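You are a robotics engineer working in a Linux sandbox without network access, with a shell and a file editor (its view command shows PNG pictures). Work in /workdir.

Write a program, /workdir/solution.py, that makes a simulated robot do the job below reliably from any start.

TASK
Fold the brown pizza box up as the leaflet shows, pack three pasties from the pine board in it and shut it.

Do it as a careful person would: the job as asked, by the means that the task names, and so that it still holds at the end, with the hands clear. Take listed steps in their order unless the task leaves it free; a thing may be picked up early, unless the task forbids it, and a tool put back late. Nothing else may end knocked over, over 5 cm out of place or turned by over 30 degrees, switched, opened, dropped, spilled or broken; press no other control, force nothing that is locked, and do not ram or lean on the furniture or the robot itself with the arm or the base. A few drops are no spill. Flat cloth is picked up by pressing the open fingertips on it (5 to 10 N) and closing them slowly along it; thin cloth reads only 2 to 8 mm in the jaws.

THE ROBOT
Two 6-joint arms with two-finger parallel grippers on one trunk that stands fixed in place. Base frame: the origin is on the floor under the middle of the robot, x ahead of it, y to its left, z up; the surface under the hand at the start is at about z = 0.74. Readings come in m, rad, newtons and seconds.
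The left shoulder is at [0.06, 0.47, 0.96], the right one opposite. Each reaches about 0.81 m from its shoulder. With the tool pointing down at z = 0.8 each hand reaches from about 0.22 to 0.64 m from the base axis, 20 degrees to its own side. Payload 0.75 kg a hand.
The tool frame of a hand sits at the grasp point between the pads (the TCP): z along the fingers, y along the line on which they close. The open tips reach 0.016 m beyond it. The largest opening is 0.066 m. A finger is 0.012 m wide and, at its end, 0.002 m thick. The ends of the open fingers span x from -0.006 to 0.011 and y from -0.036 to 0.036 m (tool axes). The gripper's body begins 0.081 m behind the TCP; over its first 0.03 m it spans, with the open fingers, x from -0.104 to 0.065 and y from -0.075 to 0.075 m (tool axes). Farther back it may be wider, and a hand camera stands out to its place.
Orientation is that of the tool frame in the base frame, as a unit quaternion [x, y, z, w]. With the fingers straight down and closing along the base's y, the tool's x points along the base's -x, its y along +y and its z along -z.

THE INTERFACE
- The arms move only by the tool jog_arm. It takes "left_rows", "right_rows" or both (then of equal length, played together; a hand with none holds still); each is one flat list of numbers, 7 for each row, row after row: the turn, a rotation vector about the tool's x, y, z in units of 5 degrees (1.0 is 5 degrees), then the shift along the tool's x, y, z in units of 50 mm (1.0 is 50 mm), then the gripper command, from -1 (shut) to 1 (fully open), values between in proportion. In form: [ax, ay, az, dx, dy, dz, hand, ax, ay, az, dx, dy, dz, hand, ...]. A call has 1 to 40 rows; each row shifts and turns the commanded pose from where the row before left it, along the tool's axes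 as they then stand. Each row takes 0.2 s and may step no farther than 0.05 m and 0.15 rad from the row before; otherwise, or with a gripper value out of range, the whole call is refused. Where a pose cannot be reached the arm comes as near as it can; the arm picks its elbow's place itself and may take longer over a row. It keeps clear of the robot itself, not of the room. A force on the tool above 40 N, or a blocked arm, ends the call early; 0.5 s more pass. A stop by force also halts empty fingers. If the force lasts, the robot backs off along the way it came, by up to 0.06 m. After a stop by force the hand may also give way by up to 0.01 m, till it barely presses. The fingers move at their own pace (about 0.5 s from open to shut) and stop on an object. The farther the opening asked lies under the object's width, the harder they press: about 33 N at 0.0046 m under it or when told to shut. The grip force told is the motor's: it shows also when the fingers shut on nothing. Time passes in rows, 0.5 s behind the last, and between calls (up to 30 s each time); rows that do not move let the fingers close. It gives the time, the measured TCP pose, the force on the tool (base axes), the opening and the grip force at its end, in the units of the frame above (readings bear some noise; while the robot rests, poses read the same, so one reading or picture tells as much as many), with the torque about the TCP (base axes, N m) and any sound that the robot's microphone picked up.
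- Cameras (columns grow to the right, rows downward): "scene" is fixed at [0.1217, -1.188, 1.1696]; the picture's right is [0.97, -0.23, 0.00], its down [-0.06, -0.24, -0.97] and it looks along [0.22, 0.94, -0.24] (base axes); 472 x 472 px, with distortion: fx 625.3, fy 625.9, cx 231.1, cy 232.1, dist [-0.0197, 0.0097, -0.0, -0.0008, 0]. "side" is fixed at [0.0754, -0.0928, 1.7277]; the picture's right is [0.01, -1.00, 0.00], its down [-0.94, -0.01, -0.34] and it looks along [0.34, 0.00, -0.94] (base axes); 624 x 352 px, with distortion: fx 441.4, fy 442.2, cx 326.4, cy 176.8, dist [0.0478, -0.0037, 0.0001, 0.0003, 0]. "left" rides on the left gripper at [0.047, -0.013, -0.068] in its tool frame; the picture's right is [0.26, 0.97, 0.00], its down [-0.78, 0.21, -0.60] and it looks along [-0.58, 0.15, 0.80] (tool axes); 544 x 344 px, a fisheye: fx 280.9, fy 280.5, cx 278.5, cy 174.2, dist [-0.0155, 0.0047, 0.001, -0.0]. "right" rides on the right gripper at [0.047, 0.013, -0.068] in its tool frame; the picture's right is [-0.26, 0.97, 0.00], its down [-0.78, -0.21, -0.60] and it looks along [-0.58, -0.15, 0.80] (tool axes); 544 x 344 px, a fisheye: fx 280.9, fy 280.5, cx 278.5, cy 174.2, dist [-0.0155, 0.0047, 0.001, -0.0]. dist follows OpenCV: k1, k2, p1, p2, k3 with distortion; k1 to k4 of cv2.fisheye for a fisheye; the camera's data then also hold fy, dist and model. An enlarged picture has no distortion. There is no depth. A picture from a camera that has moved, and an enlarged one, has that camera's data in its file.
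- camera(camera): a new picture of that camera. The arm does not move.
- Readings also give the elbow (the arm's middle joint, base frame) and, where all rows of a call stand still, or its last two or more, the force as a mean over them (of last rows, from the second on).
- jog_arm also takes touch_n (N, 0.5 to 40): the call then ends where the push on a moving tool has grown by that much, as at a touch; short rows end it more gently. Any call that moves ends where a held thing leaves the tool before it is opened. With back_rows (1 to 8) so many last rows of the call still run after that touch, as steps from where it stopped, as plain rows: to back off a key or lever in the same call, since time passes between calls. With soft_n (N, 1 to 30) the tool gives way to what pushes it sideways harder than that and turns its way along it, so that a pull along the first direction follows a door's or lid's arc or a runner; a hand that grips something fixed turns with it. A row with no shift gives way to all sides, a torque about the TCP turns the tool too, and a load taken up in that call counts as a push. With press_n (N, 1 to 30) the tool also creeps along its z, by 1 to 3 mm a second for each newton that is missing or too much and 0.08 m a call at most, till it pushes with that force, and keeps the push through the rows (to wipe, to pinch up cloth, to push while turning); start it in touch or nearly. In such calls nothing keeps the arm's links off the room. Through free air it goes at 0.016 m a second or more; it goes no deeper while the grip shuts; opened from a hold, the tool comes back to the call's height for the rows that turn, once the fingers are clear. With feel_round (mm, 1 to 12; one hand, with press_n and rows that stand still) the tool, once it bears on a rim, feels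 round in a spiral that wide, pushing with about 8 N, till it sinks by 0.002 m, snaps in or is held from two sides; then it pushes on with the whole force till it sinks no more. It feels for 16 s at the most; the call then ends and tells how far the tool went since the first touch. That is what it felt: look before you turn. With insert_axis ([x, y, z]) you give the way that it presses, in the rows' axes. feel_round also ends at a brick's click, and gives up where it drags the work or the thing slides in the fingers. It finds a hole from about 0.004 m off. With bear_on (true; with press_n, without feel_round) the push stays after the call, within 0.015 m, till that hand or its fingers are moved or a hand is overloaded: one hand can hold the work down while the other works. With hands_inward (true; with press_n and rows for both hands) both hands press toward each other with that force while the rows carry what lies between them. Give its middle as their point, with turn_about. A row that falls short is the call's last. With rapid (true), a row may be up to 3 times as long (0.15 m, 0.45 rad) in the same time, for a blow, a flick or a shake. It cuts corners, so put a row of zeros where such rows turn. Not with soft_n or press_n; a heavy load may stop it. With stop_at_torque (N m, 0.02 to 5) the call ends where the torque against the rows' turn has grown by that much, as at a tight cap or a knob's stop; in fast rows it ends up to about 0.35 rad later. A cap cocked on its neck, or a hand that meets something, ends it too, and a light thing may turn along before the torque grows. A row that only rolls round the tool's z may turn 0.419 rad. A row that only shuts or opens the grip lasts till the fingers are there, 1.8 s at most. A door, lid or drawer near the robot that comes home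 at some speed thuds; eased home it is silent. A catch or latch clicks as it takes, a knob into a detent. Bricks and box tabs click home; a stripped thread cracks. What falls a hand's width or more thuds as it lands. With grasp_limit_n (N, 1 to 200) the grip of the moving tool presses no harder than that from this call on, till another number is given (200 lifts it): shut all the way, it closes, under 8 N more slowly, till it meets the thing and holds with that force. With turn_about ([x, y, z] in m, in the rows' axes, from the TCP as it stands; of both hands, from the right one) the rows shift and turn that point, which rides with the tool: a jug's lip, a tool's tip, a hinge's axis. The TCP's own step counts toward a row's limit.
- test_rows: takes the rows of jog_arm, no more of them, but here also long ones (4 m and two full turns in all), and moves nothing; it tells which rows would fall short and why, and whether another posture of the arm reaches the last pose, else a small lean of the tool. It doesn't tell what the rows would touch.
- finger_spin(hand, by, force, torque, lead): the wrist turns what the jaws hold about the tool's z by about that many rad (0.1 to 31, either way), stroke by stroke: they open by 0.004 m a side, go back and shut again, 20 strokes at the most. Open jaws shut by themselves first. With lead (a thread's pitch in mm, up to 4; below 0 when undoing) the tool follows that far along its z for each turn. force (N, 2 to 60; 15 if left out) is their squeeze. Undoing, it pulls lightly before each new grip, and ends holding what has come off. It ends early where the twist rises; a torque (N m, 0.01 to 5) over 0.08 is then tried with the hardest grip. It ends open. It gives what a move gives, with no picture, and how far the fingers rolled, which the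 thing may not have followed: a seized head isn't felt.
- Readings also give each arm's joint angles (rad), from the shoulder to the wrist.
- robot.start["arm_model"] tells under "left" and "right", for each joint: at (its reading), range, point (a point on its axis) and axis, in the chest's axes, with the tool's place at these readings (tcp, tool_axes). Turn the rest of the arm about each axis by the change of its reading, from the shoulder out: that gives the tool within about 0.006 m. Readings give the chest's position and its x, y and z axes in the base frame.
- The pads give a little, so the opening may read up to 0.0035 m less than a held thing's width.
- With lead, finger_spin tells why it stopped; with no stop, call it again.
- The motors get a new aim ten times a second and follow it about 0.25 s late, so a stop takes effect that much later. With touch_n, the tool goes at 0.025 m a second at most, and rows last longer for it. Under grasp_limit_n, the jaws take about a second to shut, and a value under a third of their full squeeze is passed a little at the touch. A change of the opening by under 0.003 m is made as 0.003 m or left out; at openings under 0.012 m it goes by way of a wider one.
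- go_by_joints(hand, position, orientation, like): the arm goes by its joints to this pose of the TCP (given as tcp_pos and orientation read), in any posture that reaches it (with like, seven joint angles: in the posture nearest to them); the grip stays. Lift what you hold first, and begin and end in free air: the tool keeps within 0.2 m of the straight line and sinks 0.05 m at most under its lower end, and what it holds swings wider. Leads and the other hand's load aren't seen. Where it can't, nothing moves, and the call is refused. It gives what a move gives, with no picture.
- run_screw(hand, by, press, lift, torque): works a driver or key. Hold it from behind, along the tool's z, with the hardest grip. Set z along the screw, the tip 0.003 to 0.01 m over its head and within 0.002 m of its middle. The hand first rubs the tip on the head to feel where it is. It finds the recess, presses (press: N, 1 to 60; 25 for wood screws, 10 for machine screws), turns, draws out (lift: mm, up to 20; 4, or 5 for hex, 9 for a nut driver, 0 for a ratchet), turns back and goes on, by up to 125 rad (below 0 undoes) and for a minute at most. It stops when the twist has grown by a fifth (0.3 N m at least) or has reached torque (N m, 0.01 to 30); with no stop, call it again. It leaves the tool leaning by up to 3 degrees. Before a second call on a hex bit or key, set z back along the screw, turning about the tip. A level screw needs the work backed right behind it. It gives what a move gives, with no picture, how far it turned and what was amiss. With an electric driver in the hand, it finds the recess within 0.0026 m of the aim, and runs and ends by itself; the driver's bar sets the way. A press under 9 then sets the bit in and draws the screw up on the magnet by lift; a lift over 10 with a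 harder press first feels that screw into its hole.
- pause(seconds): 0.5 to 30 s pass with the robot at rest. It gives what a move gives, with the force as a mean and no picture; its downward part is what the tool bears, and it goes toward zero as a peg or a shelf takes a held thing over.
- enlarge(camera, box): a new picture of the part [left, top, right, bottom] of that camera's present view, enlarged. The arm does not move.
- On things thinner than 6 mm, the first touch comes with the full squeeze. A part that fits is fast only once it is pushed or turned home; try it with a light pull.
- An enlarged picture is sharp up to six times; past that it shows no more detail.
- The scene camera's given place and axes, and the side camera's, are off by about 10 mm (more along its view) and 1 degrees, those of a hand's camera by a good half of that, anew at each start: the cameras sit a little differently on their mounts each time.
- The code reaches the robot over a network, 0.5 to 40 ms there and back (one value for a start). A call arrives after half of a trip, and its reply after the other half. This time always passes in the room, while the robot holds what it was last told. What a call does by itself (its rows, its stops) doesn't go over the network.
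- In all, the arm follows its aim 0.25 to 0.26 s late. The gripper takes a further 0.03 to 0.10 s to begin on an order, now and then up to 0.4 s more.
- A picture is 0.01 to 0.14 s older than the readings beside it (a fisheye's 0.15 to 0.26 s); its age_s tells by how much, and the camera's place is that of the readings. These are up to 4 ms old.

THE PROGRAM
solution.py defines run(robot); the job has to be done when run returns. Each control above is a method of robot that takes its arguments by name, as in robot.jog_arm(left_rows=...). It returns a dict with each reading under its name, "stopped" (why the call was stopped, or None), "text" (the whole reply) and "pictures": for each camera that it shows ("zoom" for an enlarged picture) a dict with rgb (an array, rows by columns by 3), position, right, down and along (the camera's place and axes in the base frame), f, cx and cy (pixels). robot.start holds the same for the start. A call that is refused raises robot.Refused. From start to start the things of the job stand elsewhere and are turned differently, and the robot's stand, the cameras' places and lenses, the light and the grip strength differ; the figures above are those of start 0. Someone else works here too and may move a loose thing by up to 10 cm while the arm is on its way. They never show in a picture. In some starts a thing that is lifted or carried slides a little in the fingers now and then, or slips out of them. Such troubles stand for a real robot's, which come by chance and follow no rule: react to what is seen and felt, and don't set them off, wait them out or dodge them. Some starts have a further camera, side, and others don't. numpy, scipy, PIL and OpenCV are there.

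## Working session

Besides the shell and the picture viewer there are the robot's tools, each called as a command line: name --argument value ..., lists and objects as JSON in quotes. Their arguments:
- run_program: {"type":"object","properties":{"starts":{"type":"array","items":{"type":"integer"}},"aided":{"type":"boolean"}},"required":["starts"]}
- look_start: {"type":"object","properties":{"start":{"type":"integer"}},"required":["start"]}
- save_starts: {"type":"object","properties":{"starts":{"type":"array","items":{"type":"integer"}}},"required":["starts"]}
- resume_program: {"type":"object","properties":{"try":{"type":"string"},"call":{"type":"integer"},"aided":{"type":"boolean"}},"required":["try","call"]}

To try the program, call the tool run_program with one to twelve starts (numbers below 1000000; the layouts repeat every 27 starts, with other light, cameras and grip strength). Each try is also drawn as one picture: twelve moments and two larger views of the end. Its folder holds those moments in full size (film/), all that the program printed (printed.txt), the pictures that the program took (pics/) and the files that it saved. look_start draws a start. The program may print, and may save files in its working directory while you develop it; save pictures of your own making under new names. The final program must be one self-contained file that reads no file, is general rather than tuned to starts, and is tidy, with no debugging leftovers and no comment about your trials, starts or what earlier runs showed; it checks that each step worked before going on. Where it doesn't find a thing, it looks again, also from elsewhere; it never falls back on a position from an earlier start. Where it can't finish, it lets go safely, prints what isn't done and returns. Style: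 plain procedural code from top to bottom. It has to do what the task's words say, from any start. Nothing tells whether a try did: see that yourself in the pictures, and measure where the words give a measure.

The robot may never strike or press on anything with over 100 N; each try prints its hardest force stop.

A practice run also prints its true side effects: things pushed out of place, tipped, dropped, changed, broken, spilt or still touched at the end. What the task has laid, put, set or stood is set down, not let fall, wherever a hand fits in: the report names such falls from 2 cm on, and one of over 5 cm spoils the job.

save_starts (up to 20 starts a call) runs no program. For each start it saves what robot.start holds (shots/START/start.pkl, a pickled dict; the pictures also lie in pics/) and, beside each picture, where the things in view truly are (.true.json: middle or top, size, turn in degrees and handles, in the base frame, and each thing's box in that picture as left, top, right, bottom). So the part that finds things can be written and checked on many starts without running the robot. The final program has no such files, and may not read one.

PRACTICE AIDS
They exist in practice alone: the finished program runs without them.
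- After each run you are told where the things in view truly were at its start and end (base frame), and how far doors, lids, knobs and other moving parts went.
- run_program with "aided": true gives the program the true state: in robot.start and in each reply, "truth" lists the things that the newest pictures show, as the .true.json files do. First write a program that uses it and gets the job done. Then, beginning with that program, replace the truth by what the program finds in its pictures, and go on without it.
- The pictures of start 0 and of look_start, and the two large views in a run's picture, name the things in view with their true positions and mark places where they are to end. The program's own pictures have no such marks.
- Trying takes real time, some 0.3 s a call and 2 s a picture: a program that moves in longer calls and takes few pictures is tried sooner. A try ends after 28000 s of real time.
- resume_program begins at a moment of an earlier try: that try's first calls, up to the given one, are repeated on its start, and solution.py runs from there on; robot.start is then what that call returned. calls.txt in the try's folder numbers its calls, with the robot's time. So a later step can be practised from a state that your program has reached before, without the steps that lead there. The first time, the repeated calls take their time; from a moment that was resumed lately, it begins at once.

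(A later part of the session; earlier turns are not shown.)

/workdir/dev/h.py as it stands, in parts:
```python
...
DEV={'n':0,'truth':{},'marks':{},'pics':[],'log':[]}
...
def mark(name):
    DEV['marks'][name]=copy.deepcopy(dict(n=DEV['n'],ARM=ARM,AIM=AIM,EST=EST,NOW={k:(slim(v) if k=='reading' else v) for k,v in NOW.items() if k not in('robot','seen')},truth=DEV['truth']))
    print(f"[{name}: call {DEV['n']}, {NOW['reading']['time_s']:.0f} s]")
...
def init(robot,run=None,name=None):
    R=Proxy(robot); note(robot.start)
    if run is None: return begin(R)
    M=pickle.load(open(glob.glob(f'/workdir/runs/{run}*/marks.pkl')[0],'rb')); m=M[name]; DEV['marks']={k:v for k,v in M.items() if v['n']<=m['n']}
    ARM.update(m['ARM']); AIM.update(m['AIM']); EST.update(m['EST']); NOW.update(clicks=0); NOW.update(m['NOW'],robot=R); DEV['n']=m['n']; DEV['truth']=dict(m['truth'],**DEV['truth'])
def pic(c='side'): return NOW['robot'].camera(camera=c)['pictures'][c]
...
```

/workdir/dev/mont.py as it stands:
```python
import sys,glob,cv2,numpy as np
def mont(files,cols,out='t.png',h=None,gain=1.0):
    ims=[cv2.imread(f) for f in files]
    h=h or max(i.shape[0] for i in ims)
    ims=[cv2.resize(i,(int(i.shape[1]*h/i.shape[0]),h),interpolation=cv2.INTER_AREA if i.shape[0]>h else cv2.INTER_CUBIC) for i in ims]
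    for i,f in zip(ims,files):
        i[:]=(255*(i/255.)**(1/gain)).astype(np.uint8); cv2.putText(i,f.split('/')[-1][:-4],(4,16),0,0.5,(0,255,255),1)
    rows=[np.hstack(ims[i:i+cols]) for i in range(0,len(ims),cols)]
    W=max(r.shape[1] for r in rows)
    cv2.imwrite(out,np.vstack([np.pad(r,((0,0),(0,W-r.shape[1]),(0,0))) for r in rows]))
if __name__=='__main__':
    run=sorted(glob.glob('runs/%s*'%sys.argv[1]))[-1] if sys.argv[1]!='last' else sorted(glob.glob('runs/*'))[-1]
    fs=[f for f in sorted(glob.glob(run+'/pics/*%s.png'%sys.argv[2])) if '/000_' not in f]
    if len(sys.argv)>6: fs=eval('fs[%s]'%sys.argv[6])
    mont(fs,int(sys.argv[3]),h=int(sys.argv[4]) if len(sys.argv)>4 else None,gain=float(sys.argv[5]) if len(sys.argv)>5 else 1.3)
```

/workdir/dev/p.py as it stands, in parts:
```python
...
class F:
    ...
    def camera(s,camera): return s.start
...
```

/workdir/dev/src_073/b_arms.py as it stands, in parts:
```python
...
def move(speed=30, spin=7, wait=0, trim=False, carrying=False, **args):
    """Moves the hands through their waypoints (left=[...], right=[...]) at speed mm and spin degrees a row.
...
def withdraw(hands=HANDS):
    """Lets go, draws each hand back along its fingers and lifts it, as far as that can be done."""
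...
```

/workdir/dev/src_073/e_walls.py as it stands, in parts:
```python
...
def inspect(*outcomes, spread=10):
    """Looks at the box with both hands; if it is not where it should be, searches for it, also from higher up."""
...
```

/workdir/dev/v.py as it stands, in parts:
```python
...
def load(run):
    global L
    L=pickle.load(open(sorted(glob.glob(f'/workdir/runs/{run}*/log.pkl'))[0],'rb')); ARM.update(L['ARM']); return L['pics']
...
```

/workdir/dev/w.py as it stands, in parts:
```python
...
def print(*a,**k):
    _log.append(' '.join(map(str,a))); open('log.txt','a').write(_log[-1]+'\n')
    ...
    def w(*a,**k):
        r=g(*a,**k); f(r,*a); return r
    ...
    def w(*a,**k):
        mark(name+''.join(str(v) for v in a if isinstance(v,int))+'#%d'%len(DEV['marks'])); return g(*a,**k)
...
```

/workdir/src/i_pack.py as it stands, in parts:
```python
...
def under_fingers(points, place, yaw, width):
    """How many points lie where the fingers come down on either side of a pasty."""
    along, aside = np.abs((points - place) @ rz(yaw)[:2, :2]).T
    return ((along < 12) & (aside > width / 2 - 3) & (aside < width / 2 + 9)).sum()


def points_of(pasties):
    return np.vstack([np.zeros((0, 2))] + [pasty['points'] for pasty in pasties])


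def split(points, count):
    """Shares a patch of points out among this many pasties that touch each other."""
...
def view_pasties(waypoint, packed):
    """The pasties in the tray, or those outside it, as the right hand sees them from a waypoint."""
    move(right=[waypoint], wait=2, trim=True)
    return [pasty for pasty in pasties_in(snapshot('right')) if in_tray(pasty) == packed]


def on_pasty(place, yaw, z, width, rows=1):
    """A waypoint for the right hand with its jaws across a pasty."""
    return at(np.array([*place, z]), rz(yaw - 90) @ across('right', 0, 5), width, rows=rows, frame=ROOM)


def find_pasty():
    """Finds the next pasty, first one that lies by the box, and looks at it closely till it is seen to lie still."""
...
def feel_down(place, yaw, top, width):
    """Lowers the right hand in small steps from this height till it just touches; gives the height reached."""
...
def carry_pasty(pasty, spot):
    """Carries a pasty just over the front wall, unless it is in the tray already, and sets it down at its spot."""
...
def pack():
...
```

resume_program --try "073_start23" --call 309 --aided true

```text
start 23: the program ran to its end; ended at 630 s after 1 calls; force stops 0; side effects: pasty broken; pasty is still touched; picture: runs/075_start23/film.png
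truly, at the start (base frame, m): brown pizza box middle [0.338, -0.041, 0.741], turned 13.0 degrees; pasty middle [0.398, -0.307, 0.764], turned -90.0 degrees; brown pizza box inside top [0.337, -0.039, 0.743], turned 13.0 degrees; pasty middle [0.477, -0.3, 0.764], turned -82.0 degrees; pasty middle [0.318, -0.314, 0.764], turned -79.0 degrees; brown pizza box left side middle [0.225, -0.067, 0.741], turned to 0.0 degrees (shut 90.0, open 0.0); brown pizza box back wall middle [0.31, 0.077, 0.741], turned to -0.0 degrees (shut 90.0, open 0.0); brown pizza box left back ear middle [0.198, 0.05, 0.741], turned to 0.0 degrees (shut 90.0, open 0.0); pine board middle [0.398, -0.307, 0.746], turned -85.0 degrees; brown pizza box front wall middle [0.365, -0.159, 0.741], turned to -0.0 degrees (shut 90.0, open 0.0); brown pizza box left front ear middle [0.253, -0.187, 0.741], turned to -0.0 degrees (shut 90.0, open 0.0); brown pizza box right side middle [0.45, -0.015, 0.741], turned to 0.0 degrees (shut 90.0, open 0.0); brown pizza box wall top middle [0.371, -0.185, 0.741], turned to -0.0 degrees (shut 90.0, open 0.0); brown pizza box right back ear middle [0.423, 0.102, 0.741], turned to 0.0 degrees (shut 90.0, open 0.0); brown pizza box inner wall middle [0.377, -0.212, 0.741], turned to 0.0 degrees (shut 90.0, open 0.0); brown pizza box right front ear middle [0.478, -0.134, 0.741], turned to -0.0 degrees (shut 90.0, open 0.0)
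truly, at the end (base frame, m): brown pizza box middle [0.38, -0.052, 0.741], turned 1.0 degrees; pasty middle [0.371, 0.006, 0.755], turned 179.0 degrees; brown pizza box inside top [0.38, -0.05, 0.743], turned 1.0 degrees; pasty middle [0.345, -0.077, 0.755], turned -91.0 degrees; pasty middle [0.449, -0.31, 0.761], turned -81.0 degrees; pine board middle [0.397, -0.307, 0.746], turned -85.0 degrees; brown pizza box right front ear middle [0.444, -0.144, 0.766], turned to 89.6 degrees (shut 90.0, open 0.0); brown pizza box front wall middle [0.381, -0.148, 0.766], turned to 89.4 degrees (shut 90.0, open 0.0); brown pizza box wall top middle [0.381, -0.145, 0.79], turned to 90.4 degrees (shut 90.0, open 0.0); brown pizza box lid flap middle [0.378, 0.24, 0.883], turned to 62.6 degrees (shut 90.0, open 0.0); brown pizza box inner wall middle [0.381, -0.141, 0.766], turned to 88.8 degrees (shut 90.0, open 0.0); brown pizza box left front ear middle [0.319, -0.146, 0.766], turned to 89.6 degrees (shut 90.0, open 0.0); brown pizza box right side middle [0.472, -0.051, 0.766], turned to 89.2 degrees (shut 90.0, open 0.0); brown pizza box left lid wing middle [0.293, 0.156, 0.833], turned to 96.0 degrees (shut 90.0, open 0.0); brown pizza box lid middle [0.378, 0.164, 0.815], turned to -1.2 degrees (shut 90.0, open 0.0); brown pizza box right lid wing middle [0.463, 0.157, 0.833], turned to 96.5 degrees (shut 90.0, open 0.0)
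truly, parts that move: brown pizza box left side turns from 90 (shut) to 0 (open) degrees: 0 at the start, 0 to 147.2 on the way, 89.3 at the end; brown pizza box back wall turns from 90 (shut) to 0 (open) degrees: -0 at the start, -0.4 to 56.4 on the way, 32.7 at the end; brown pizza box left back ear turns from 90 (shut) to 0 (open) degrees: 0 at the start, -29.8 to 168.7 on the way, 88.7 at the end; brown pizza box front wall turns from 90 (shut) to 0 (open) degrees: -0 at the start, -0 to 90.6 on the way, 89.4 at the end; brown pizza box left front ear turns from 90 (shut) to 0 (open) degrees: -0 at the start, -27.9 to 153.5 on the way, 89.6 at the end; brown pizza box right side turns from 90 (shut) to 0 (open) degrees: 0 at the start, 0 to 141.1 on the way, 89.2 at the end; brown pizza box wall top turns from 90 (shut) to 0 (open) degrees: -0 at the start, -0 to 98 on the way, 90.4 at the end; brown pizza box right back ear turns from 90 (shut) to 0 (open) degrees: 0 at the start, -13.7 to 168.8 on the way, 87.9 at the end
[0.48, -0.297, 0.7859] [-8.7, -3.5, 31.5]
[([0.371, 0.006, 0.755], 179.0, 0), ([0.345, -0.077, 0.755], -91.0, 0), ([0.449, -0.31, 0.761], -81.0, 0), ([0.397, -0.307, 0.746], -85.0, 0)]
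```

```bash
cd /workdir; grep -n "carry_pasty#" runs/074_start23/log.txt; cat > solution.py <<'E'
exec(open('/workdir/dev/h.py').read()); exec(open('/workdir/dev/w.py').read())
@guarded
def run(robot):
    init(robot,'074_start23',[k for k in pickle.load(open('/workdir/runs/074_start23/marks.pkl','rb')) if k.startswith('carry')][0])
    for off in (28,-15):
        p=find_pasty(); place=p['place']+off*rz(p['yaw'])[:2,1]
        move(right=[on_pasty(place,p['yaw'],70,OPEN)]); seen=view_pasties(on_pasty(place,p['yaw'],48,OPEN),False)
        under_fingers(points_of(seen),place,p['yaw'],OPEN)
        n=len(DEV['log']); z=feel_down(place,p['yaw'],BOARD+30,OPEN)
        print('landed',z,[e['r']['right_force'][2] for e in DEV['log'][n:]]); withdraw(); inspect()
    mark('landed')
    carry_pasty(find_pasty(),(4,-12,62)); inspect(); mark('stray')
    pack(); pic('scene')
E
```

```text
97:[carry_pasty#24: call 242, 504 s]
107:[carry_pasty#25: call 284, 562 s]
117:[carry_pasty#26: call 326, 616 s]
```

resume_program --try "074_start23" --call 242 --aided true

```text
start 23: the program ran to its end; ended at 834 s after 270 calls; force stops 0; side effects: none; picture: runs/076_start23/film.png
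truly, at the start (base frame, m): brown pizza box middle [0.338, -0.041, 0.741], turned 13.0 degrees; pasty middle [0.398, -0.307, 0.764], turned -90.0 degrees; brown pizza box inside top [0.337, -0.039, 0.743], turned 13.0 degrees; pasty middle [0.477, -0.3, 0.764], turned -82.0 degrees; pasty middle [0.318, -0.314, 0.764], turned -79.0 degrees; brown pizza box left side middle [0.225, -0.067, 0.741], turned to 0.0 degrees (shut 90.0, open 0.0); brown pizza box back wall middle [0.31, 0.077, 0.741], turned to -0.0 degrees (shut 90.0, open 0.0); brown pizza box left back ear middle [0.198, 0.05, 0.741], turned to 0.0 degrees (shut 90.0, open 0.0); pine board middle [0.398, -0.307, 0.746], turned -85.0 degrees; brown pizza box front wall middle [0.365, -0.159, 0.741], turned to -0.0 degrees (shut 90.0, open 0.0); brown pizza box left front ear middle [0.253, -0.187, 0.741], turned to -0.0 degrees (shut 90.0, open 0.0); brown pizza box right side middle [0.45, -0.015, 0.741], turned to 0.0 degrees (shut 90.0, open 0.0); brown pizza box wall top middle [0.371, -0.185, 0.741], turned to -0.0 degrees (shut 90.0, open 0.0); brown pizza box right back ear middle [0.423, 0.102, 0.741], turned to 0.0 degrees (shut 90.0, open 0.0); brown pizza box inner wall middle [0.377, -0.212, 0.741], turned to 0.0 degrees (shut 90.0, open 0.0); brown pizza box right front ear middle [0.478, -0.134, 0.741], turned to -0.0 degrees (shut 90.0, open 0.0)
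truly, at the end (base frame, m): brown pizza box middle [0.38, -0.051, 0.741], turned 0.0 degrees; pasty middle [0.381, 0.004, 0.755], turned 180.0 degrees; brown pizza box inside top [0.38, -0.049, 0.743], turned 0.0 degrees; pasty middle [0.347, -0.074, 0.755], turned -89.0 degrees; pasty middle [0.414, -0.077, 0.755], turned -90.0 degrees; brown pizza box wall top middle [0.381, -0.144, 0.79], turned to 86.4 degrees (shut 90.0, open 0.0); brown pizza box inner wall middle [0.381, -0.141, 0.766], turned to 92.8 degrees (shut 90.0, open 0.0); brown pizza box front wall middle [0.381, -0.148, 0.766], turned to 89.4 degrees (shut 90.0, open 0.0); brown pizza box right front ear middle [0.443, -0.144, 0.766], turned to 89.6 degrees (shut 90.0, open 0.0); brown pizza box left front ear middle [0.318, -0.144, 0.766], turned to 89.6 degrees (shut 90.0, open 0.0); brown pizza box lid flap middle [0.38, 0.239, 0.884], turned to 64.2 degrees (shut 90.0, open 0.0); brown pizza box right side middle [0.472, -0.051, 0.766], turned to 89.0 degrees (shut 90.0, open 0.0); brown pizza box left side middle [0.289, -0.051, 0.766], turned to 89.4 degrees (shut 90.0, open 0.0); brown pizza box right back ear middle [0.445, 0.043, 0.766], turned to 89.0 degrees (shut 90.0, open 0.0); brown pizza box left back ear middle [0.316, 0.043, 0.766], turned to 88.4 degrees (shut 90.0, open 0.0); brown pizza box back wall middle [0.38, 0.066, 0.755], turned to 33.2 degrees (shut 90.0, open 0.0)
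truly, parts that move: brown pizza box left side turns from 90 (shut) to 0 (open) degrees: 0 at the start, 0 to 146 on the way, 89.4 at the end; brown pizza box back wall turns from 90 (shut) to 0 (open) degrees: -0 at the start, -0.9 to 49.1 on the way, 33.2 at the end; brown pizza box left back ear turns from 90 (shut) to 0 (open) degrees: 0 at the start, -27.4 to 168.4 on the way, 88.4 at the end; brown pizza box front wall turns from 90 (shut) to 0 (open) degrees: -0 at the start, -0 to 90.5 on the way, 89.4 at the end; brown pizza box left front ear turns from 90 (shut) to 0 (open) degrees: -0 at the start, -26.1 to 154.6 on the way, 89.6 at the end; brown pizza box right side turns from 90 (shut) to 0 (open) degrees: 0 at the start, 0 to 139.8 on the way, 89 at the end; brown pizza box wall top turns from 90 (shut) to 0 (open) degrees: -0 at the start, -0 to 97.4 on the way, 86.4 at the end; brown pizza box right back ear turns from 90 (shut) to 0 (open) degrees: 0 at the start, -10.9 to 170.5 on the way, 89 at the end
   sees 511 [(349, -81, 91, 86, 41, 2990), (383, -4, 1, 89, 50, 3561), (413, -84, 92, 87, 44, 3154)] true [(381, 4, 755, 180, 0), (347, -74, 755, -89, 0), (414, -77, 755, -90, 0)]
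[end: call 512, 834 s]
   true fr=89 ri=86 in=93 ba=33 fl=64 ne=89 nfe=90 nbe=88 nw=96 fa=89 ffe=90 fbe=89 fw=96 box 380,-51,0 est 380.5,-54.6,-0.5
```

```bash
cd /workdir; cut -c1-210 runs/076_start23/log.txt | grep -v "^     est" | sed 's/ true \[.*//'
```

```text
   sees 244 [(314, -323, 90, 87, 47, 2756), (395, -312, 90, 93, 47, 3532), (475, -305, 99, 94, 46, 3537)]
   sees 246 [(316, -319, 101, 92, 44, 3357), (393, -313, 89, 93, 39, 2072), (482, -332, 24, 50, 33, 1134)]
   sees 249 [(315, -318, 101, 89, 43, 3242), (395, -317, 73, 86, 53, 3219), (473, -296, 64, 77, 63, 2961)]
   under 127 aside [-43, -42, 46, -5]
   felt 258 30.0 [1.1, -0.1, 6.3] [ -87.9 -269.7   32.3]
landed 30.0 [2.7, 2.7, 2.8, 2.5, 2.0, 2.7, 4.2, 4.4, 6.3]
   true fr=89 ri=86 in=93 ba=33 fl=64 ne=89 nfe=90 nbe=88 nw=96 fa=89 ffe=90 fbe=89 fw=96 box 380,-52,0 est 380.1,-55.6,-0.6
   sees 269 [(312, -327, 91, 79, 48, 2628), (396, -312, 90, 92, 45, 3512), (475, -306, 99, 95, 47, 3575)]
   sees 271 [(315, -320, 101, 91, 45, 3397), (386, -300, 69, 71, 34, 1521), (482, -334, 25, 48, 27, 945)]
   sees 274 [(313, -314, 107, 81, 47, 3006), (393, -321, 70, 78, 50, 2616), (480, -308, 86, 92, 62, 4176)]
   under 85 aside [-44, -42, 46, 38]
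   felt 291 18.0 [-1.2, -0.5, 5.3] [ -50.2 -262.6   16.2]
landed 18.0 [2.2, 2.2, 2.6, 2.8, 2.5, 3.8, 3.0, 2.3, 2.6, 3.4, 2.8, 3.9, 2.8, 3.6, 2.0, 1.6, 5.3]
   true fr=89 ri=86 in=93 ba=33 fl=64 ne=89 nfe=90 nbe=88 nw=96 fa=89 ffe=90 fbe=89 fw=96 box 380,-52,0 est 380.4,-55.5,-0.6
[landed: call 300, 569 s]
   sees 302 [(318, -324, 91, 82, 48, 2607), (396, -312, 91, 93, 45, 3534), (475, -306, 98, 95, 45, 3557)]
   sees 304 [(319, -318, 104, 92, 45, 3386), (393, -311, 89, 93, 40, 2166), (481, -330, 31, 51, 34, 1179)]
[carry_pasty#26: call 304, 575 s]
   sees 307 [(318, -315, 108, 85, 47, 3206), (395, -318, 73, 83, 50, 2938), (480, -305, 84, 98, 64, 3849)]
   under 0 aside [-39, -23, 46, 23]
   felt 324 18.0 [0.0, -0.4, 5.8] [ -60.1 -262.    16. ]
   felt 332 5.0 [-3.0, -3.3, 7.2] [  1.7 -12.3   7.7]
   true fr=89 ri=86 in=93 ba=33 fl=64 ne=89 nfe=90 nbe=88 nw=96 fa=89 ffe=90 fbe=89 fw=96 box 381,-53,0 est 381.4,-55.6,-0.5
[stray: call 337, 618 s]
[pack#28: call 337, 618 s]
   sees 339 [(382, -72, 61, 88, 43, 3127)]
   under 0 aside [-44, -21, 44, 21]
[carry_pasty#29: call 339, 620 s]
   sees 342 [(381, -70, 63, 83, 42, 2846)]
   under 0 aside [-41, -19, 42, 22]
   felt 365 9.0 [-3.0, -4.3, 7.1] [  0.1 -14.7   8.3]
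   felt 371 8.0 [-4.2, -6.1, 5.7] [-1.  53.6  7.9]
   true fr=89 ri=86 in=93 ba=33 fl=64 ne=89 nfe=90 nbe=88 nw=96 fa=89 ffe=90 fbe=89 fw=96 box 379,-51,0 est 379.4,-54.4,-0.7
   sees 378 [(382, -3, 2, 89, 49, 3577)]
   sees 380 [(395, -313, 90, 93, 47, 3557), (475, -306, 98, 94, 47, 3597)]
   sees 382 [(396, -313, 89, 90, 45, 3390), (473, -306, 94, 94, 43, 2637)]
[carry_pasty#30: call 382, 674 s]
   sees 385 [(395, -307, 95, 87, 48, 3204), (477, -319, 56, 69, 50, 2238)]
   under 0 aside [-37, -23, 48, 24]
   felt 404 15.0 [-1.7, -1.6, 8.8] [  17.2 -257.8   17.3]
  !! 406 stopped in row 5 (right hand): the held thing left the tool; the commanded pose is now the measured one
carry_pasty: stopped in row 5 (right hand): the held thing left the tool; the commanded pose is now the measured one
   true fr=89 ri=86 in=93 ba=33 fl=64 ne=89 nfe=90 nbe=88 nw=96 fa=89 ffe=90 fbe=89 fw=96 box 379,-51,0 est 379.6,-54.3,-0.6
   sees 417 [(383, -3, 1, 90, 50, 3575)]
   sees 419 [(395, -313, 91, 92, 45, 3546), (475, -307, 99, 95, 47, 3600)]
   sees 421 [(394, -312, 90, 93, 45, 3444), (474, -304, 97, 97, 44, 2565)]
[carry_pasty#31: call 421, 722 s]
   sees 424 [(364, -299, 90, 84, 47, 2974), (476, -318, 56, 67, 51, 2220)]
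carry_pasty: the pasty is not between the fingers
   true fr=89 ri=86 in=93 ba=33 fl=64 ne=89 nfe=90 nbe=88 nw=96 fa=89 ffe=90 fbe=89 fw=96 box 379,-51,0 est 379.5,-54.4,-0.7
   sees 435 [(383, -4, 1, 89, 50, 3570)]
   sees 437 [(365, -305, 89, 93, 44, 3453), (474, -307, 99, 95, 46, 3588)]
   sees 439 [(364, -304, 88, 92, 45, 3413), (479, -328, 34, 50, 40, 1361)]
[carry_pasty#32: call 439, 741 s]
   sees 442 [(365, -299, 95, 85, 49, 3118), (476, -316, 71, 77, 61, 3028)]
   under 0 aside [-36, -24, 47, 23]
   felt 460 16.5 [-0.4, 1.0, 8.6] [ -14.6 -250.7   17.2]
   felt 466 8.0 [-2.9, -3.5, 7.3] [-32.9 -26.4   8.6]
   true fr=89 ri=86 in=93 ba=33 fl=64 ne=89 nfe=90 nbe=88 nw=96 fa=89 ffe=90 fbe=89 fw=96 box 380,-51,0 est 380.2,-54.8,-0.6
   sees 473 [(349, -81, 91, 84, 41, 2958), (383, -4, 1, 89, 51, 3606)]
   sees 475 [(474, -307, 99, 93, 47, 3555)]
   sees 477 [(473, -305, 97, 94, 46, 3474)]
[carry_pasty#33: call 477, 790 s]
   sees 480 [(471, -301, 104, 85, 48, 3190)]
   under 0 aside [-37, -22, 46, 24]
   felt 499 15.0 [0.5, 0.7, 5.5] [  95.8 -248.7   18.6]
   felt 504 9.5 [-1.2, -1.3, 6.9] [ 33.2 -25.8   9. ]
   true fr=89 ri=86 in=93 ba=33 fl=64 ne=89 nfe=90 nbe=88 nw=96 fa=89 ffe=90 fbe=89 fw=96 box 380,-51,0 est 380.5,-54.6,-0.5
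   sees 511 [(349, -81, 91, 86, 41, 2990), (383, -4, 1, 89, 50, 3561), (413, -84, 92, 87, 44, 3154)]
[end: call 512, 834 s]
   true fr=89 ri=86 in=93 ba=33 fl=64 ne=89 nfe=90 nbe=88 nw=96 fa=89 ffe=90 fbe=89 fw=96 box 380,-51,0 est 380.5,-54.6,-0.5
[(381, 4, 755, 180, 0), (347, -74, 755, -89, 0), (414, -77, 755, -90, 0)]
```

```bash
cd /workdir; python - <<'E'
import glob,pickle,re,numpy as np
for d in sorted(glob.glob('runs/06[2-9]*')+glob.glob('runs/074*')):
    try: L={e['n']:e['r'] for e in pickle.load(open(d+'/log.pkl','rb'))['log']}
    except Exception: continue
    o=[]
    for m in re.finditer(r'felt (\d+) ([-\d.]+)',open(d+'/log.txt').read()):
        n,z=int(m[1]),float(m[2]); 
        top=11 if abs((11-z)/1.5-round((11-z)/1.5))<1e-6 else 42 if '074' in d else 18
        k=round((top-z)/1.5)
        if n-k in L: o.append(f"{L[n-k]['right_force'][2]:.1f}"+('' if top==11 else '*'))
    if o: print(d[5:],*o)
E
python - <<'E'
import sys; sys.path.insert(0,'/workdir/dev')
from mont import mont
d='/workdir/runs/073_start22/pics/'
mont([d+f for f in ('234_left.png','248_left.png','256_left.png','235_right.png','249_right.png','257_right.png')],3,out='/workdir/t.png',h=300,gain=1.3)
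E
grep -h "wing is not" runs/*/log.txt runs/*/printed.txt | sort | uniq -c; grep -l "wing is not" runs/*/log.txt
```

```text
062_start2 2.8* 1.9 2.2* 1.0 2.8* 2.0
062_start4 2.9* 2.6* 1.8 2.8* 2.1 2.6* 1.9
062_start5 2.8* 2.0 2.4* 1.9 1.7* 1.4
065_start1 2.6* 0.9 2.6* 1.9 1.8* 1.5
065_start5 1.9* 1.3 1.3* 0.6 2.4* 1.8
065_start6 2.9* 1.7 2.3* 2.2 2.2* 1.7
065_start7 2.8* 2.7 2.4* 1.6 2.9* 2.8
067_start10 2.4* 3.5* 2.1 2.1* 2.2* 2.1
067_start11 2.8* 2.2 2.9* 3.7 2.6* 3.1* 1.3* 1.7
067_start13 2.6* 2.4 3.4* 1.7 2.6* 0.9
067_start14 4.0* 2.2 2.1* 2.4 2.6* 2.3
067_start15 3.3* 1.9 2.3* 2.3 3.2* 1.4
067_start16 2.6* 1.5 3.3* 1.9 2.1* 1.5
067_start17 2.0* 2.2 2.7* 1.9 1.6* 2.5
067_start18 3.2* 3.0 2.0* 1.8 3.1* 1.7
074_start1 2.5* 2.2 2.2* 1.5 2.8* 1.0
074_start127 2.3* 1.8 2.5* 1.7 2.4* 1.7
074_start22 2.0* 3.3 2.4* 2.3 2.9* 1.1
074_start23 2.3* 2.4 2.6* 2.4 1.9* 1.4
      1 squeeze_wing: the far wing is not in the jaws
      5 squeeze_wing: the near wing is not in the jaws
runs/062_start2/log.txt
runs/067_start14/log.txt
```

View /workdir/t.png

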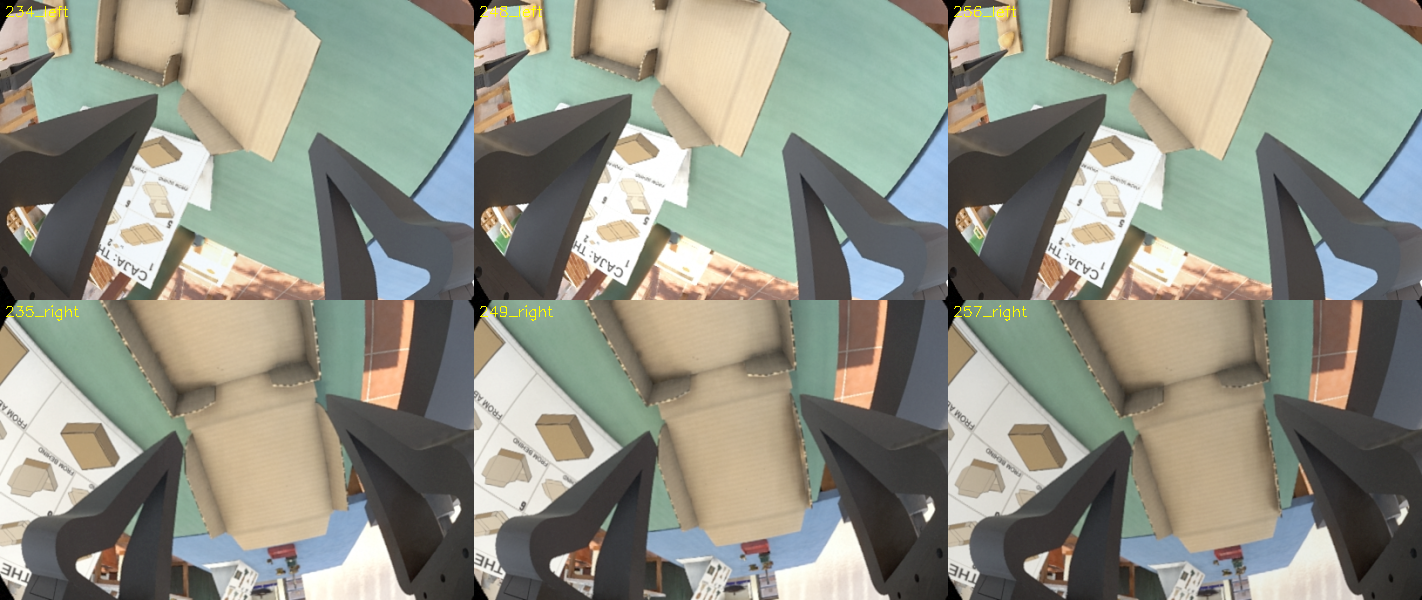

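```bash
cd /workdir; python - <<'E'
import glob,pickle,re,numpy as np
for d in sorted(glob.glob('runs/06[2-9]*')+glob.glob('runs/074*')):
    try: L={e['n']:e for e in pickle.load(open(d+'/log.pkl','rb'))['log']}; M=pickle.load(open(d+'/marks.pkl','rb'))
    except Exception: continue
    o=[]
    for k,m in M.items():
        if k.startswith('squeeze_wing') and m['n']+3 in L: o.append(f"{k[12:].split('#')[0]}:{L[m['n']+3]['r']['left_width']*1e3:.1f}")
    p=[]
    for k,m in M.items():
        if k.startswith('prise') and m['n']+3 in L:
            p.append(k[10:].split('#')[0]+':'+','.join(f"{np.linalg.norm(L[n]['r']['left_force']):.0f}" for n in range(m['n']+2,m['n']+10) if n in L))
    if o: print(d[5:],*o,' | ',*p)
E
grep -n "prise_wall" runs/073_start127/printed.txt runs/066_start11/printed.txt | cut -c1-150;  sed -n '1,100p' runs/073_start127/calls.txt | tr '\n' ';' | sed 's/ jog_arm//g; s/ s//g; s/camera/c/g'
```

```text
062_start2 -1:1.4 -1:7.0 1:0.0 1:6.2  |  -1:32,18,27,26,27,28,26,25 1:23,22,17,19,18,12,16,12
062_start4 -1:6.3 1:5.9  |  -1:25,26,26,27,27,26,25,23 1:13,13,16,12,10,15,14,11
062_start5 -1:6.8 1:6.5  |  -1:32,29,29,28,29,28,28,26 1:17,16,15,19,18,14,14,12
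065_start1 -1:6.1 1:5.8  |  -1:28,25,22,23,24,24,23,22 1:13,15,19,13,15,15,14,11
065_start5 -1:7.1 1:6.5  |  -1:34,39,20,21,24,25,22,23 -1:24,29,25,25,25,26,26,24 1:15,16,18,16,16,12,14,12
065_start6 -1:5.1 1:5.3  |  -1:33,31,26,26,28,27,26,25 1:20,20,17,16,12,8,15,13
065_start7 -1:5.2 1:6.2  |  -1:27,27,26,27,30,28,26,26 1:17,18,18,17,18,12,13,12 1:11,12,14,16,12,14,13,11
067_start10 -1:5.9 1:6.3  |  -1:26,24,21,22,1,3,1,1 1:15,16,17,15,12,13,14,11
067_start11 -1:5.7 1:6.1  |  -1:21,21,21,20,21,20,19,18 1:22,23,16,18,17,14,14,11
067_start13 -1:5.3 1:6.3  |  -1:25,28,27,27,24,24,24,24 1:17,18,16,18,9,15,13,12
067_start14 -1:1.9 -1:2.7 -1:5.6 1:5.8  |  -1:17,19,17,17,19,18,19,18 1:12,11,11,11,15,14,15,11
067_start15 -1:6.4 1:7.0  |  -1:24,24,22,23,23,24,24,23 1:13,11,18,16,16,14,14,10 1:15,15,15,10,9,12,12,3
067_start16 -1:4.8 1:6.8  |  -1:29,27,28,25,27,26,25,22 1:16,20,17,19,17,11,14,12
067_start17 -1:5.5 1:6.4  |  -1:26,24,23,22,21,21,22,21 1:15,17,18,17,16,9,15,12
067_start18 -1:5.3 1:6.6  |  -1:26,24,26,24,2,1,1,1 1:15,15,13,17,17,12,14,14
068_start14 -1:37.5 -1:37.5  | 
069_start14 -1:6.4 -1:6.4 1:6.4  | 
074_start1 -1:6.1 1:6.8  |  -1:24,24,22,23,20,19,19,19 1:21,23,18,18,17,9,14,13
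074_start127 -1:6.3 1:6.7  |  -1:21,25,20,20,22,22,20,19 1:13,15,16,12,16,14,14,14
074_start22 -1:5.8 1:6.5  |  -1:22,21,21,22,23,21,21,18 1:12,15,17,14,14,11,13,13
074_start23 -1:5.0 1:6.8  |  -1:19,21,16,19,21,20,18,18 1:17,26,18,19,19,13,15,13
runs/073_start127/printed.txt:1:prise_wall: stopped in row 5 (left hand): the force on the tool passed its limit at 40 N (the readings are from after 
runs/066_start11/printed.txt:1:prise_wall: stopped in row 6 (left hand): the force on the tool passed its limit at 40 N (the readings are from after t
1 2.4;2 2.4 c;3 3.3 c;4 7.7;5 7.8 c;6 8.0 c;7 10.1;8 10.2 c;9 10.4 c;10 13.1;11 13.2 c;12 13.3 c;13 15.3;14 15.3 c;15 15.5 c;16 17.6;17 21.4;18 22.5;19 24.7;20 24.7 c;21 24.8 c;22 27.2;23 29.8;24 31.0;25 32.9;26 33.0 c;27 33.0 c;28 35.7;29 37.1;30 38.6;31 40.1;32 41.7;33 42.6;34 44.5;35 46.0;36 49.2;37 50.6;38 51.8;39 53.1;40 54.4;41 55.6;42 56.9;43 58.3;44 60.4;45 60.5 c;46 60.5 c;47 63.1;48 65.6;49 66.8;50 68.9;51 69.0 c;52 69.0 c;53 71.9;54 73.3;55 81.8;56 86.8;57 89.1;58 90.3;59 91.6;60 93.8;61 93.8 c;62 93.9 c;63 96.6;64 99.6;65 100.5;66 102.5;67 105.4;68 107.4;69 107.4 c;70 107.4 c;71 110.3;72 111.6;73 113.2;74 115.2;75 116.8;76 117.7;77 119.0;78 120.6;79 123.7;80 126.3;81 127.6;82 130.0;83 130.0 c;84 130.1 c;85 133.0;86 134.3;87 135.8;88 137.9;89 139.6;90 141.1;91 142.4;92 144.0;93 147.1;94 149.7;95 151.0;96 153.3;97 153.4 c;98 153.4 c;99 156.3;100 157.7;
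```

```bash
cd /workdir; cat > solution.py <<'E'
def run(robot):
    s=robot.start
    print(*[s[k] for k in ('left_tcp_pos','left_force','left_width','right_force','right_width')])
    r=robot.camera(camera='scene'); robot.enlarge(camera='scene',box=[170,200,400,360]); robot.camera(camera='left')
E
python - <<'E'
import pickle
L={e['n']:e for e in pickle.load(open('/workdir/runs/074_start127/log.pkl','rb'))['log']}
for n in range(28,39):
    if n in L: print(n,*[L[n]['r'][k] for k in ('left_tcp_pos','left_force','left_width','right_force','right_width')])
E
```

```text
28 [0.3268, 0.1084, 0.7636] [-6.8, 7.5, 19.2] 0.0583 [-8.1, -6.3, 15.2] 0.0499
29 [0.327, 0.1083, 0.7636] [-6.9, 6.9, 17.8] 0.0583 [-6.7, -7.7, 15.4] 0.0455
30 [0.3275, 0.1083, 0.7638] [-5.4, 6.2, 17.4] 0.0585 [-8.1, -8.6, 17.8] 0.0443
31 [0.3276, 0.108, 0.764] [-4.5, 4.6, 17.3] 0.0587 [4.1, 5.0, -2.2] 0.0661
32 [0.3225, 0.1061, 0.8152] [5.0, -4.3, -3.0] 0.0655 [4.8, 6.2, -3.3] 0.0661
33 [0.393, 0.1942, 0.8836] [1.0, -0.9, -4.3] 0.0655 [-0.3, -0.6, -3.3] 0.0661
36 [0.4434, 0.0468, 0.7727] [2.0, -1.2, 2.6] 0.0 [0.1, 0.7, 2.7] 0.0661
37 [0.4421, 0.0458, 0.7597] [0.7, -2.8, 27.3] 0.0 [-2.1, -4.2, 0.7] 0.0661
38 [0.4423, 0.0461, 0.7597] [0.2, 1.0, 23.9] 0.0 [-10.5, -4.2, 12.8] 0.0661
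```

resume_program --try "073_start127" --call 36 --aided true

```text
start 127: the program ran to its end; ended at 49 s after 3 calls; force stops 0; side effects: oven box is still touched; oven box left side is still touched; picture: runs/077_start127/film.png
truly, at the start (base frame, m): brown pizza box middle [0.432, 0.007, 0.741], turned -12.0 degrees; pasty middle [0.449, -0.332, 0.764], turned -86.0 degrees; brown pizza box inside top [0.432, 0.009, 0.743], turned -12.0 degrees; pasty middle [0.37, -0.345, 0.764], turned -75.0 degrees; pasty middle [0.528, -0.319, 0.764], turned -78.0 degrees; brown pizza box left side middle [0.319, 0.032, 0.741], turned to 0.0 degrees (shut 90.0, open 0.0); brown pizza box left front ear middle [0.293, -0.088, 0.741], turned to -0.0 degrees (shut 90.0, open 0.0); brown pizza box front wall middle [0.407, -0.111, 0.741], turned to -0.0 degrees (shut 90.0, open 0.0); brown pizza box left back ear middle [0.345, 0.149, 0.741], turned to 0.0 degrees (shut 90.0, open 0.0); brown pizza box wall top middle [0.401, -0.137, 0.741], turned to -0.0 degrees (shut 90.0, open 0.0); brown pizza box inner wall middle [0.395, -0.164, 0.741], turned to 0.0 degrees (shut 90.0, open 0.0); brown pizza box back wall middle [0.458, 0.125, 0.741], turned to -0.0 degrees (shut 90.0, open 0.0); pine board middle [0.449, -0.332, 0.746], turned -81.0 degrees; brown pizza box right side middle [0.545, -0.017, 0.741], turned to 0.0 degrees (shut 90.0, open 0.0); brown pizza box right front ear middle [0.519, -0.137, 0.741], turned to -0.0 degrees (shut 90.0, open 0.0); brown pizza box left lid wing middle [0.379, 0.264, 0.741], turned to 0.0 degrees (shut 90.0, open 0.0)
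truly, at the end (base frame, m): brown pizza box middle [0.435, 0.015, 0.741], turned 1.0 degrees; pasty middle [0.449, -0.332, 0.764], turned -86.0 degrees; brown pizza box inside top [0.435, 0.017, 0.743], turned 1.0 degrees; pasty middle [0.37, -0.345, 0.764], turned -75.0 degrees; pasty middle [0.528, -0.319, 0.764], turned -78.0 degrees; brown pizza box left back ear middle [0.327, 0.134, 0.76], turned to 0.1 degrees (shut 90.0, open 0.0); brown pizza box left front ear middle [0.33, -0.109, 0.76], turned to 0.0 degrees (shut 90.0, open 0.0); brown pizza box left side middle [0.328, 0.014, 0.76], turned to 49.9 degrees (shut 90.0, open 0.0); brown pizza box front wall middle [0.437, -0.106, 0.742], turned to 0.1 degrees (shut 90.0, open 0.0); brown pizza box back wall middle [0.434, 0.136, 0.742], turned to 0.3 degrees (shut 90.0, open 0.0); brown pizza box wall top middle [0.437, -0.133, 0.742], turned to -0.0 degrees (shut 90.0, open 0.0); brown pizza box inner wall middle [0.437, -0.16, 0.742], turned to -0.0 degrees (shut 90.0, open 0.0); brown pizza box left lid wing middle [0.326, 0.253, 0.742], turned to 0.4 degrees (shut 90.0, open 0.0); brown pizza box lid middle [0.432, 0.251, 0.742], turned to -0.3 degrees (shut 90.0, open 0.0); brown pizza box right front ear middle [0.552, -0.106, 0.742], turned to 0.0 degrees (shut 90.0, open 0.0); brown pizza box right side middle [0.551, 0.017, 0.742], turned to 0.3 degrees (shut 90.0, open 0.0)
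truly, parts that move: brown pizza box left side turns from 90 (shut) to 0 (open) degrees: 0 at the start, 0 to 49.9 on the way, 49.9 at the end; brown pizza box left front ear turns from 90 (shut) to 0 (open) degrees: -0 at the start, -0 to -0 on the way, 0 at the end; brown pizza box front wall turns from 90 (shut) to 0 (open) degrees: -0 at the start, -0 to 0.1 on the way, 0.1 at the end; brown pizza box left back ear turns from 90 (shut) to 0 (open) degrees: 0 at the start, 0 to 0.1 on the way, 0.1 at the end; brown pizza box wall top turns from 90 (shut) to 0 (open) degrees: -0 at the start, -0 to -0 on the way, -0 at the end; brown pizza box inner wall turns from 90 (shut) to 0 (open) degrees: 0 at the start, 0 to 0 on the way, -0 at the end; brown pizza box back wall turns from 90 (shut) to 0 (open) degrees: -0 at the start, -0 to 0.3 on the way, 0.3 at the end; brown pizza box right side turns from 90 (shut) to 0 (open) degrees: 0 at the start, 0 to 0.3 on the way, 0.3 at the end
[0.3252, 0.0943, 0.7634] [-5.3, 6.8, 17.8] 0.0585 [-9.2, -9.8, 16.1] 0.0443
```

```bash
cd /workdir && cat src/[a-y]_*.py > solution.py && python -m py_compile solution.py && wc -l solution.py && awk 'length>125' solution.py | head; python -m pyflakes solution.py 2>&1 | head; ls src dev | head -80
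```

```text
1474 solution.py
python3.13: No module named pyflakes
dev:
__pycache__
an.py
cal1.py
cal12.pkl
cal2.py
cal8.pkl
cam.py
crop.py
dev_solution.py
ed.py
f1.py
f2.py
fmax.py
geo.py
h.py
kin.py
lg.py
mont.py
mosaic.py
off.py
p.py
reach.py
sl.py
solution_066.py
solution_073.py
src_054
src_059
src_065
src_067
src_070
src_073
step.py
sysid.py
sysid2.py
sysid3.py
t1.py
t2.py
t3.py
t4.py
t5.py
t6.py
t7.py
t8.py
t9.py
tops.py
true_poses.npy
v.py
vis.py
w.py
x.py

src:
a_base.py
b_arms.py
c_sight.py
d_start.py
e_walls.py
f_front.py
g_lid.py
i_pack.py
k_shut.py
m_run.py
```

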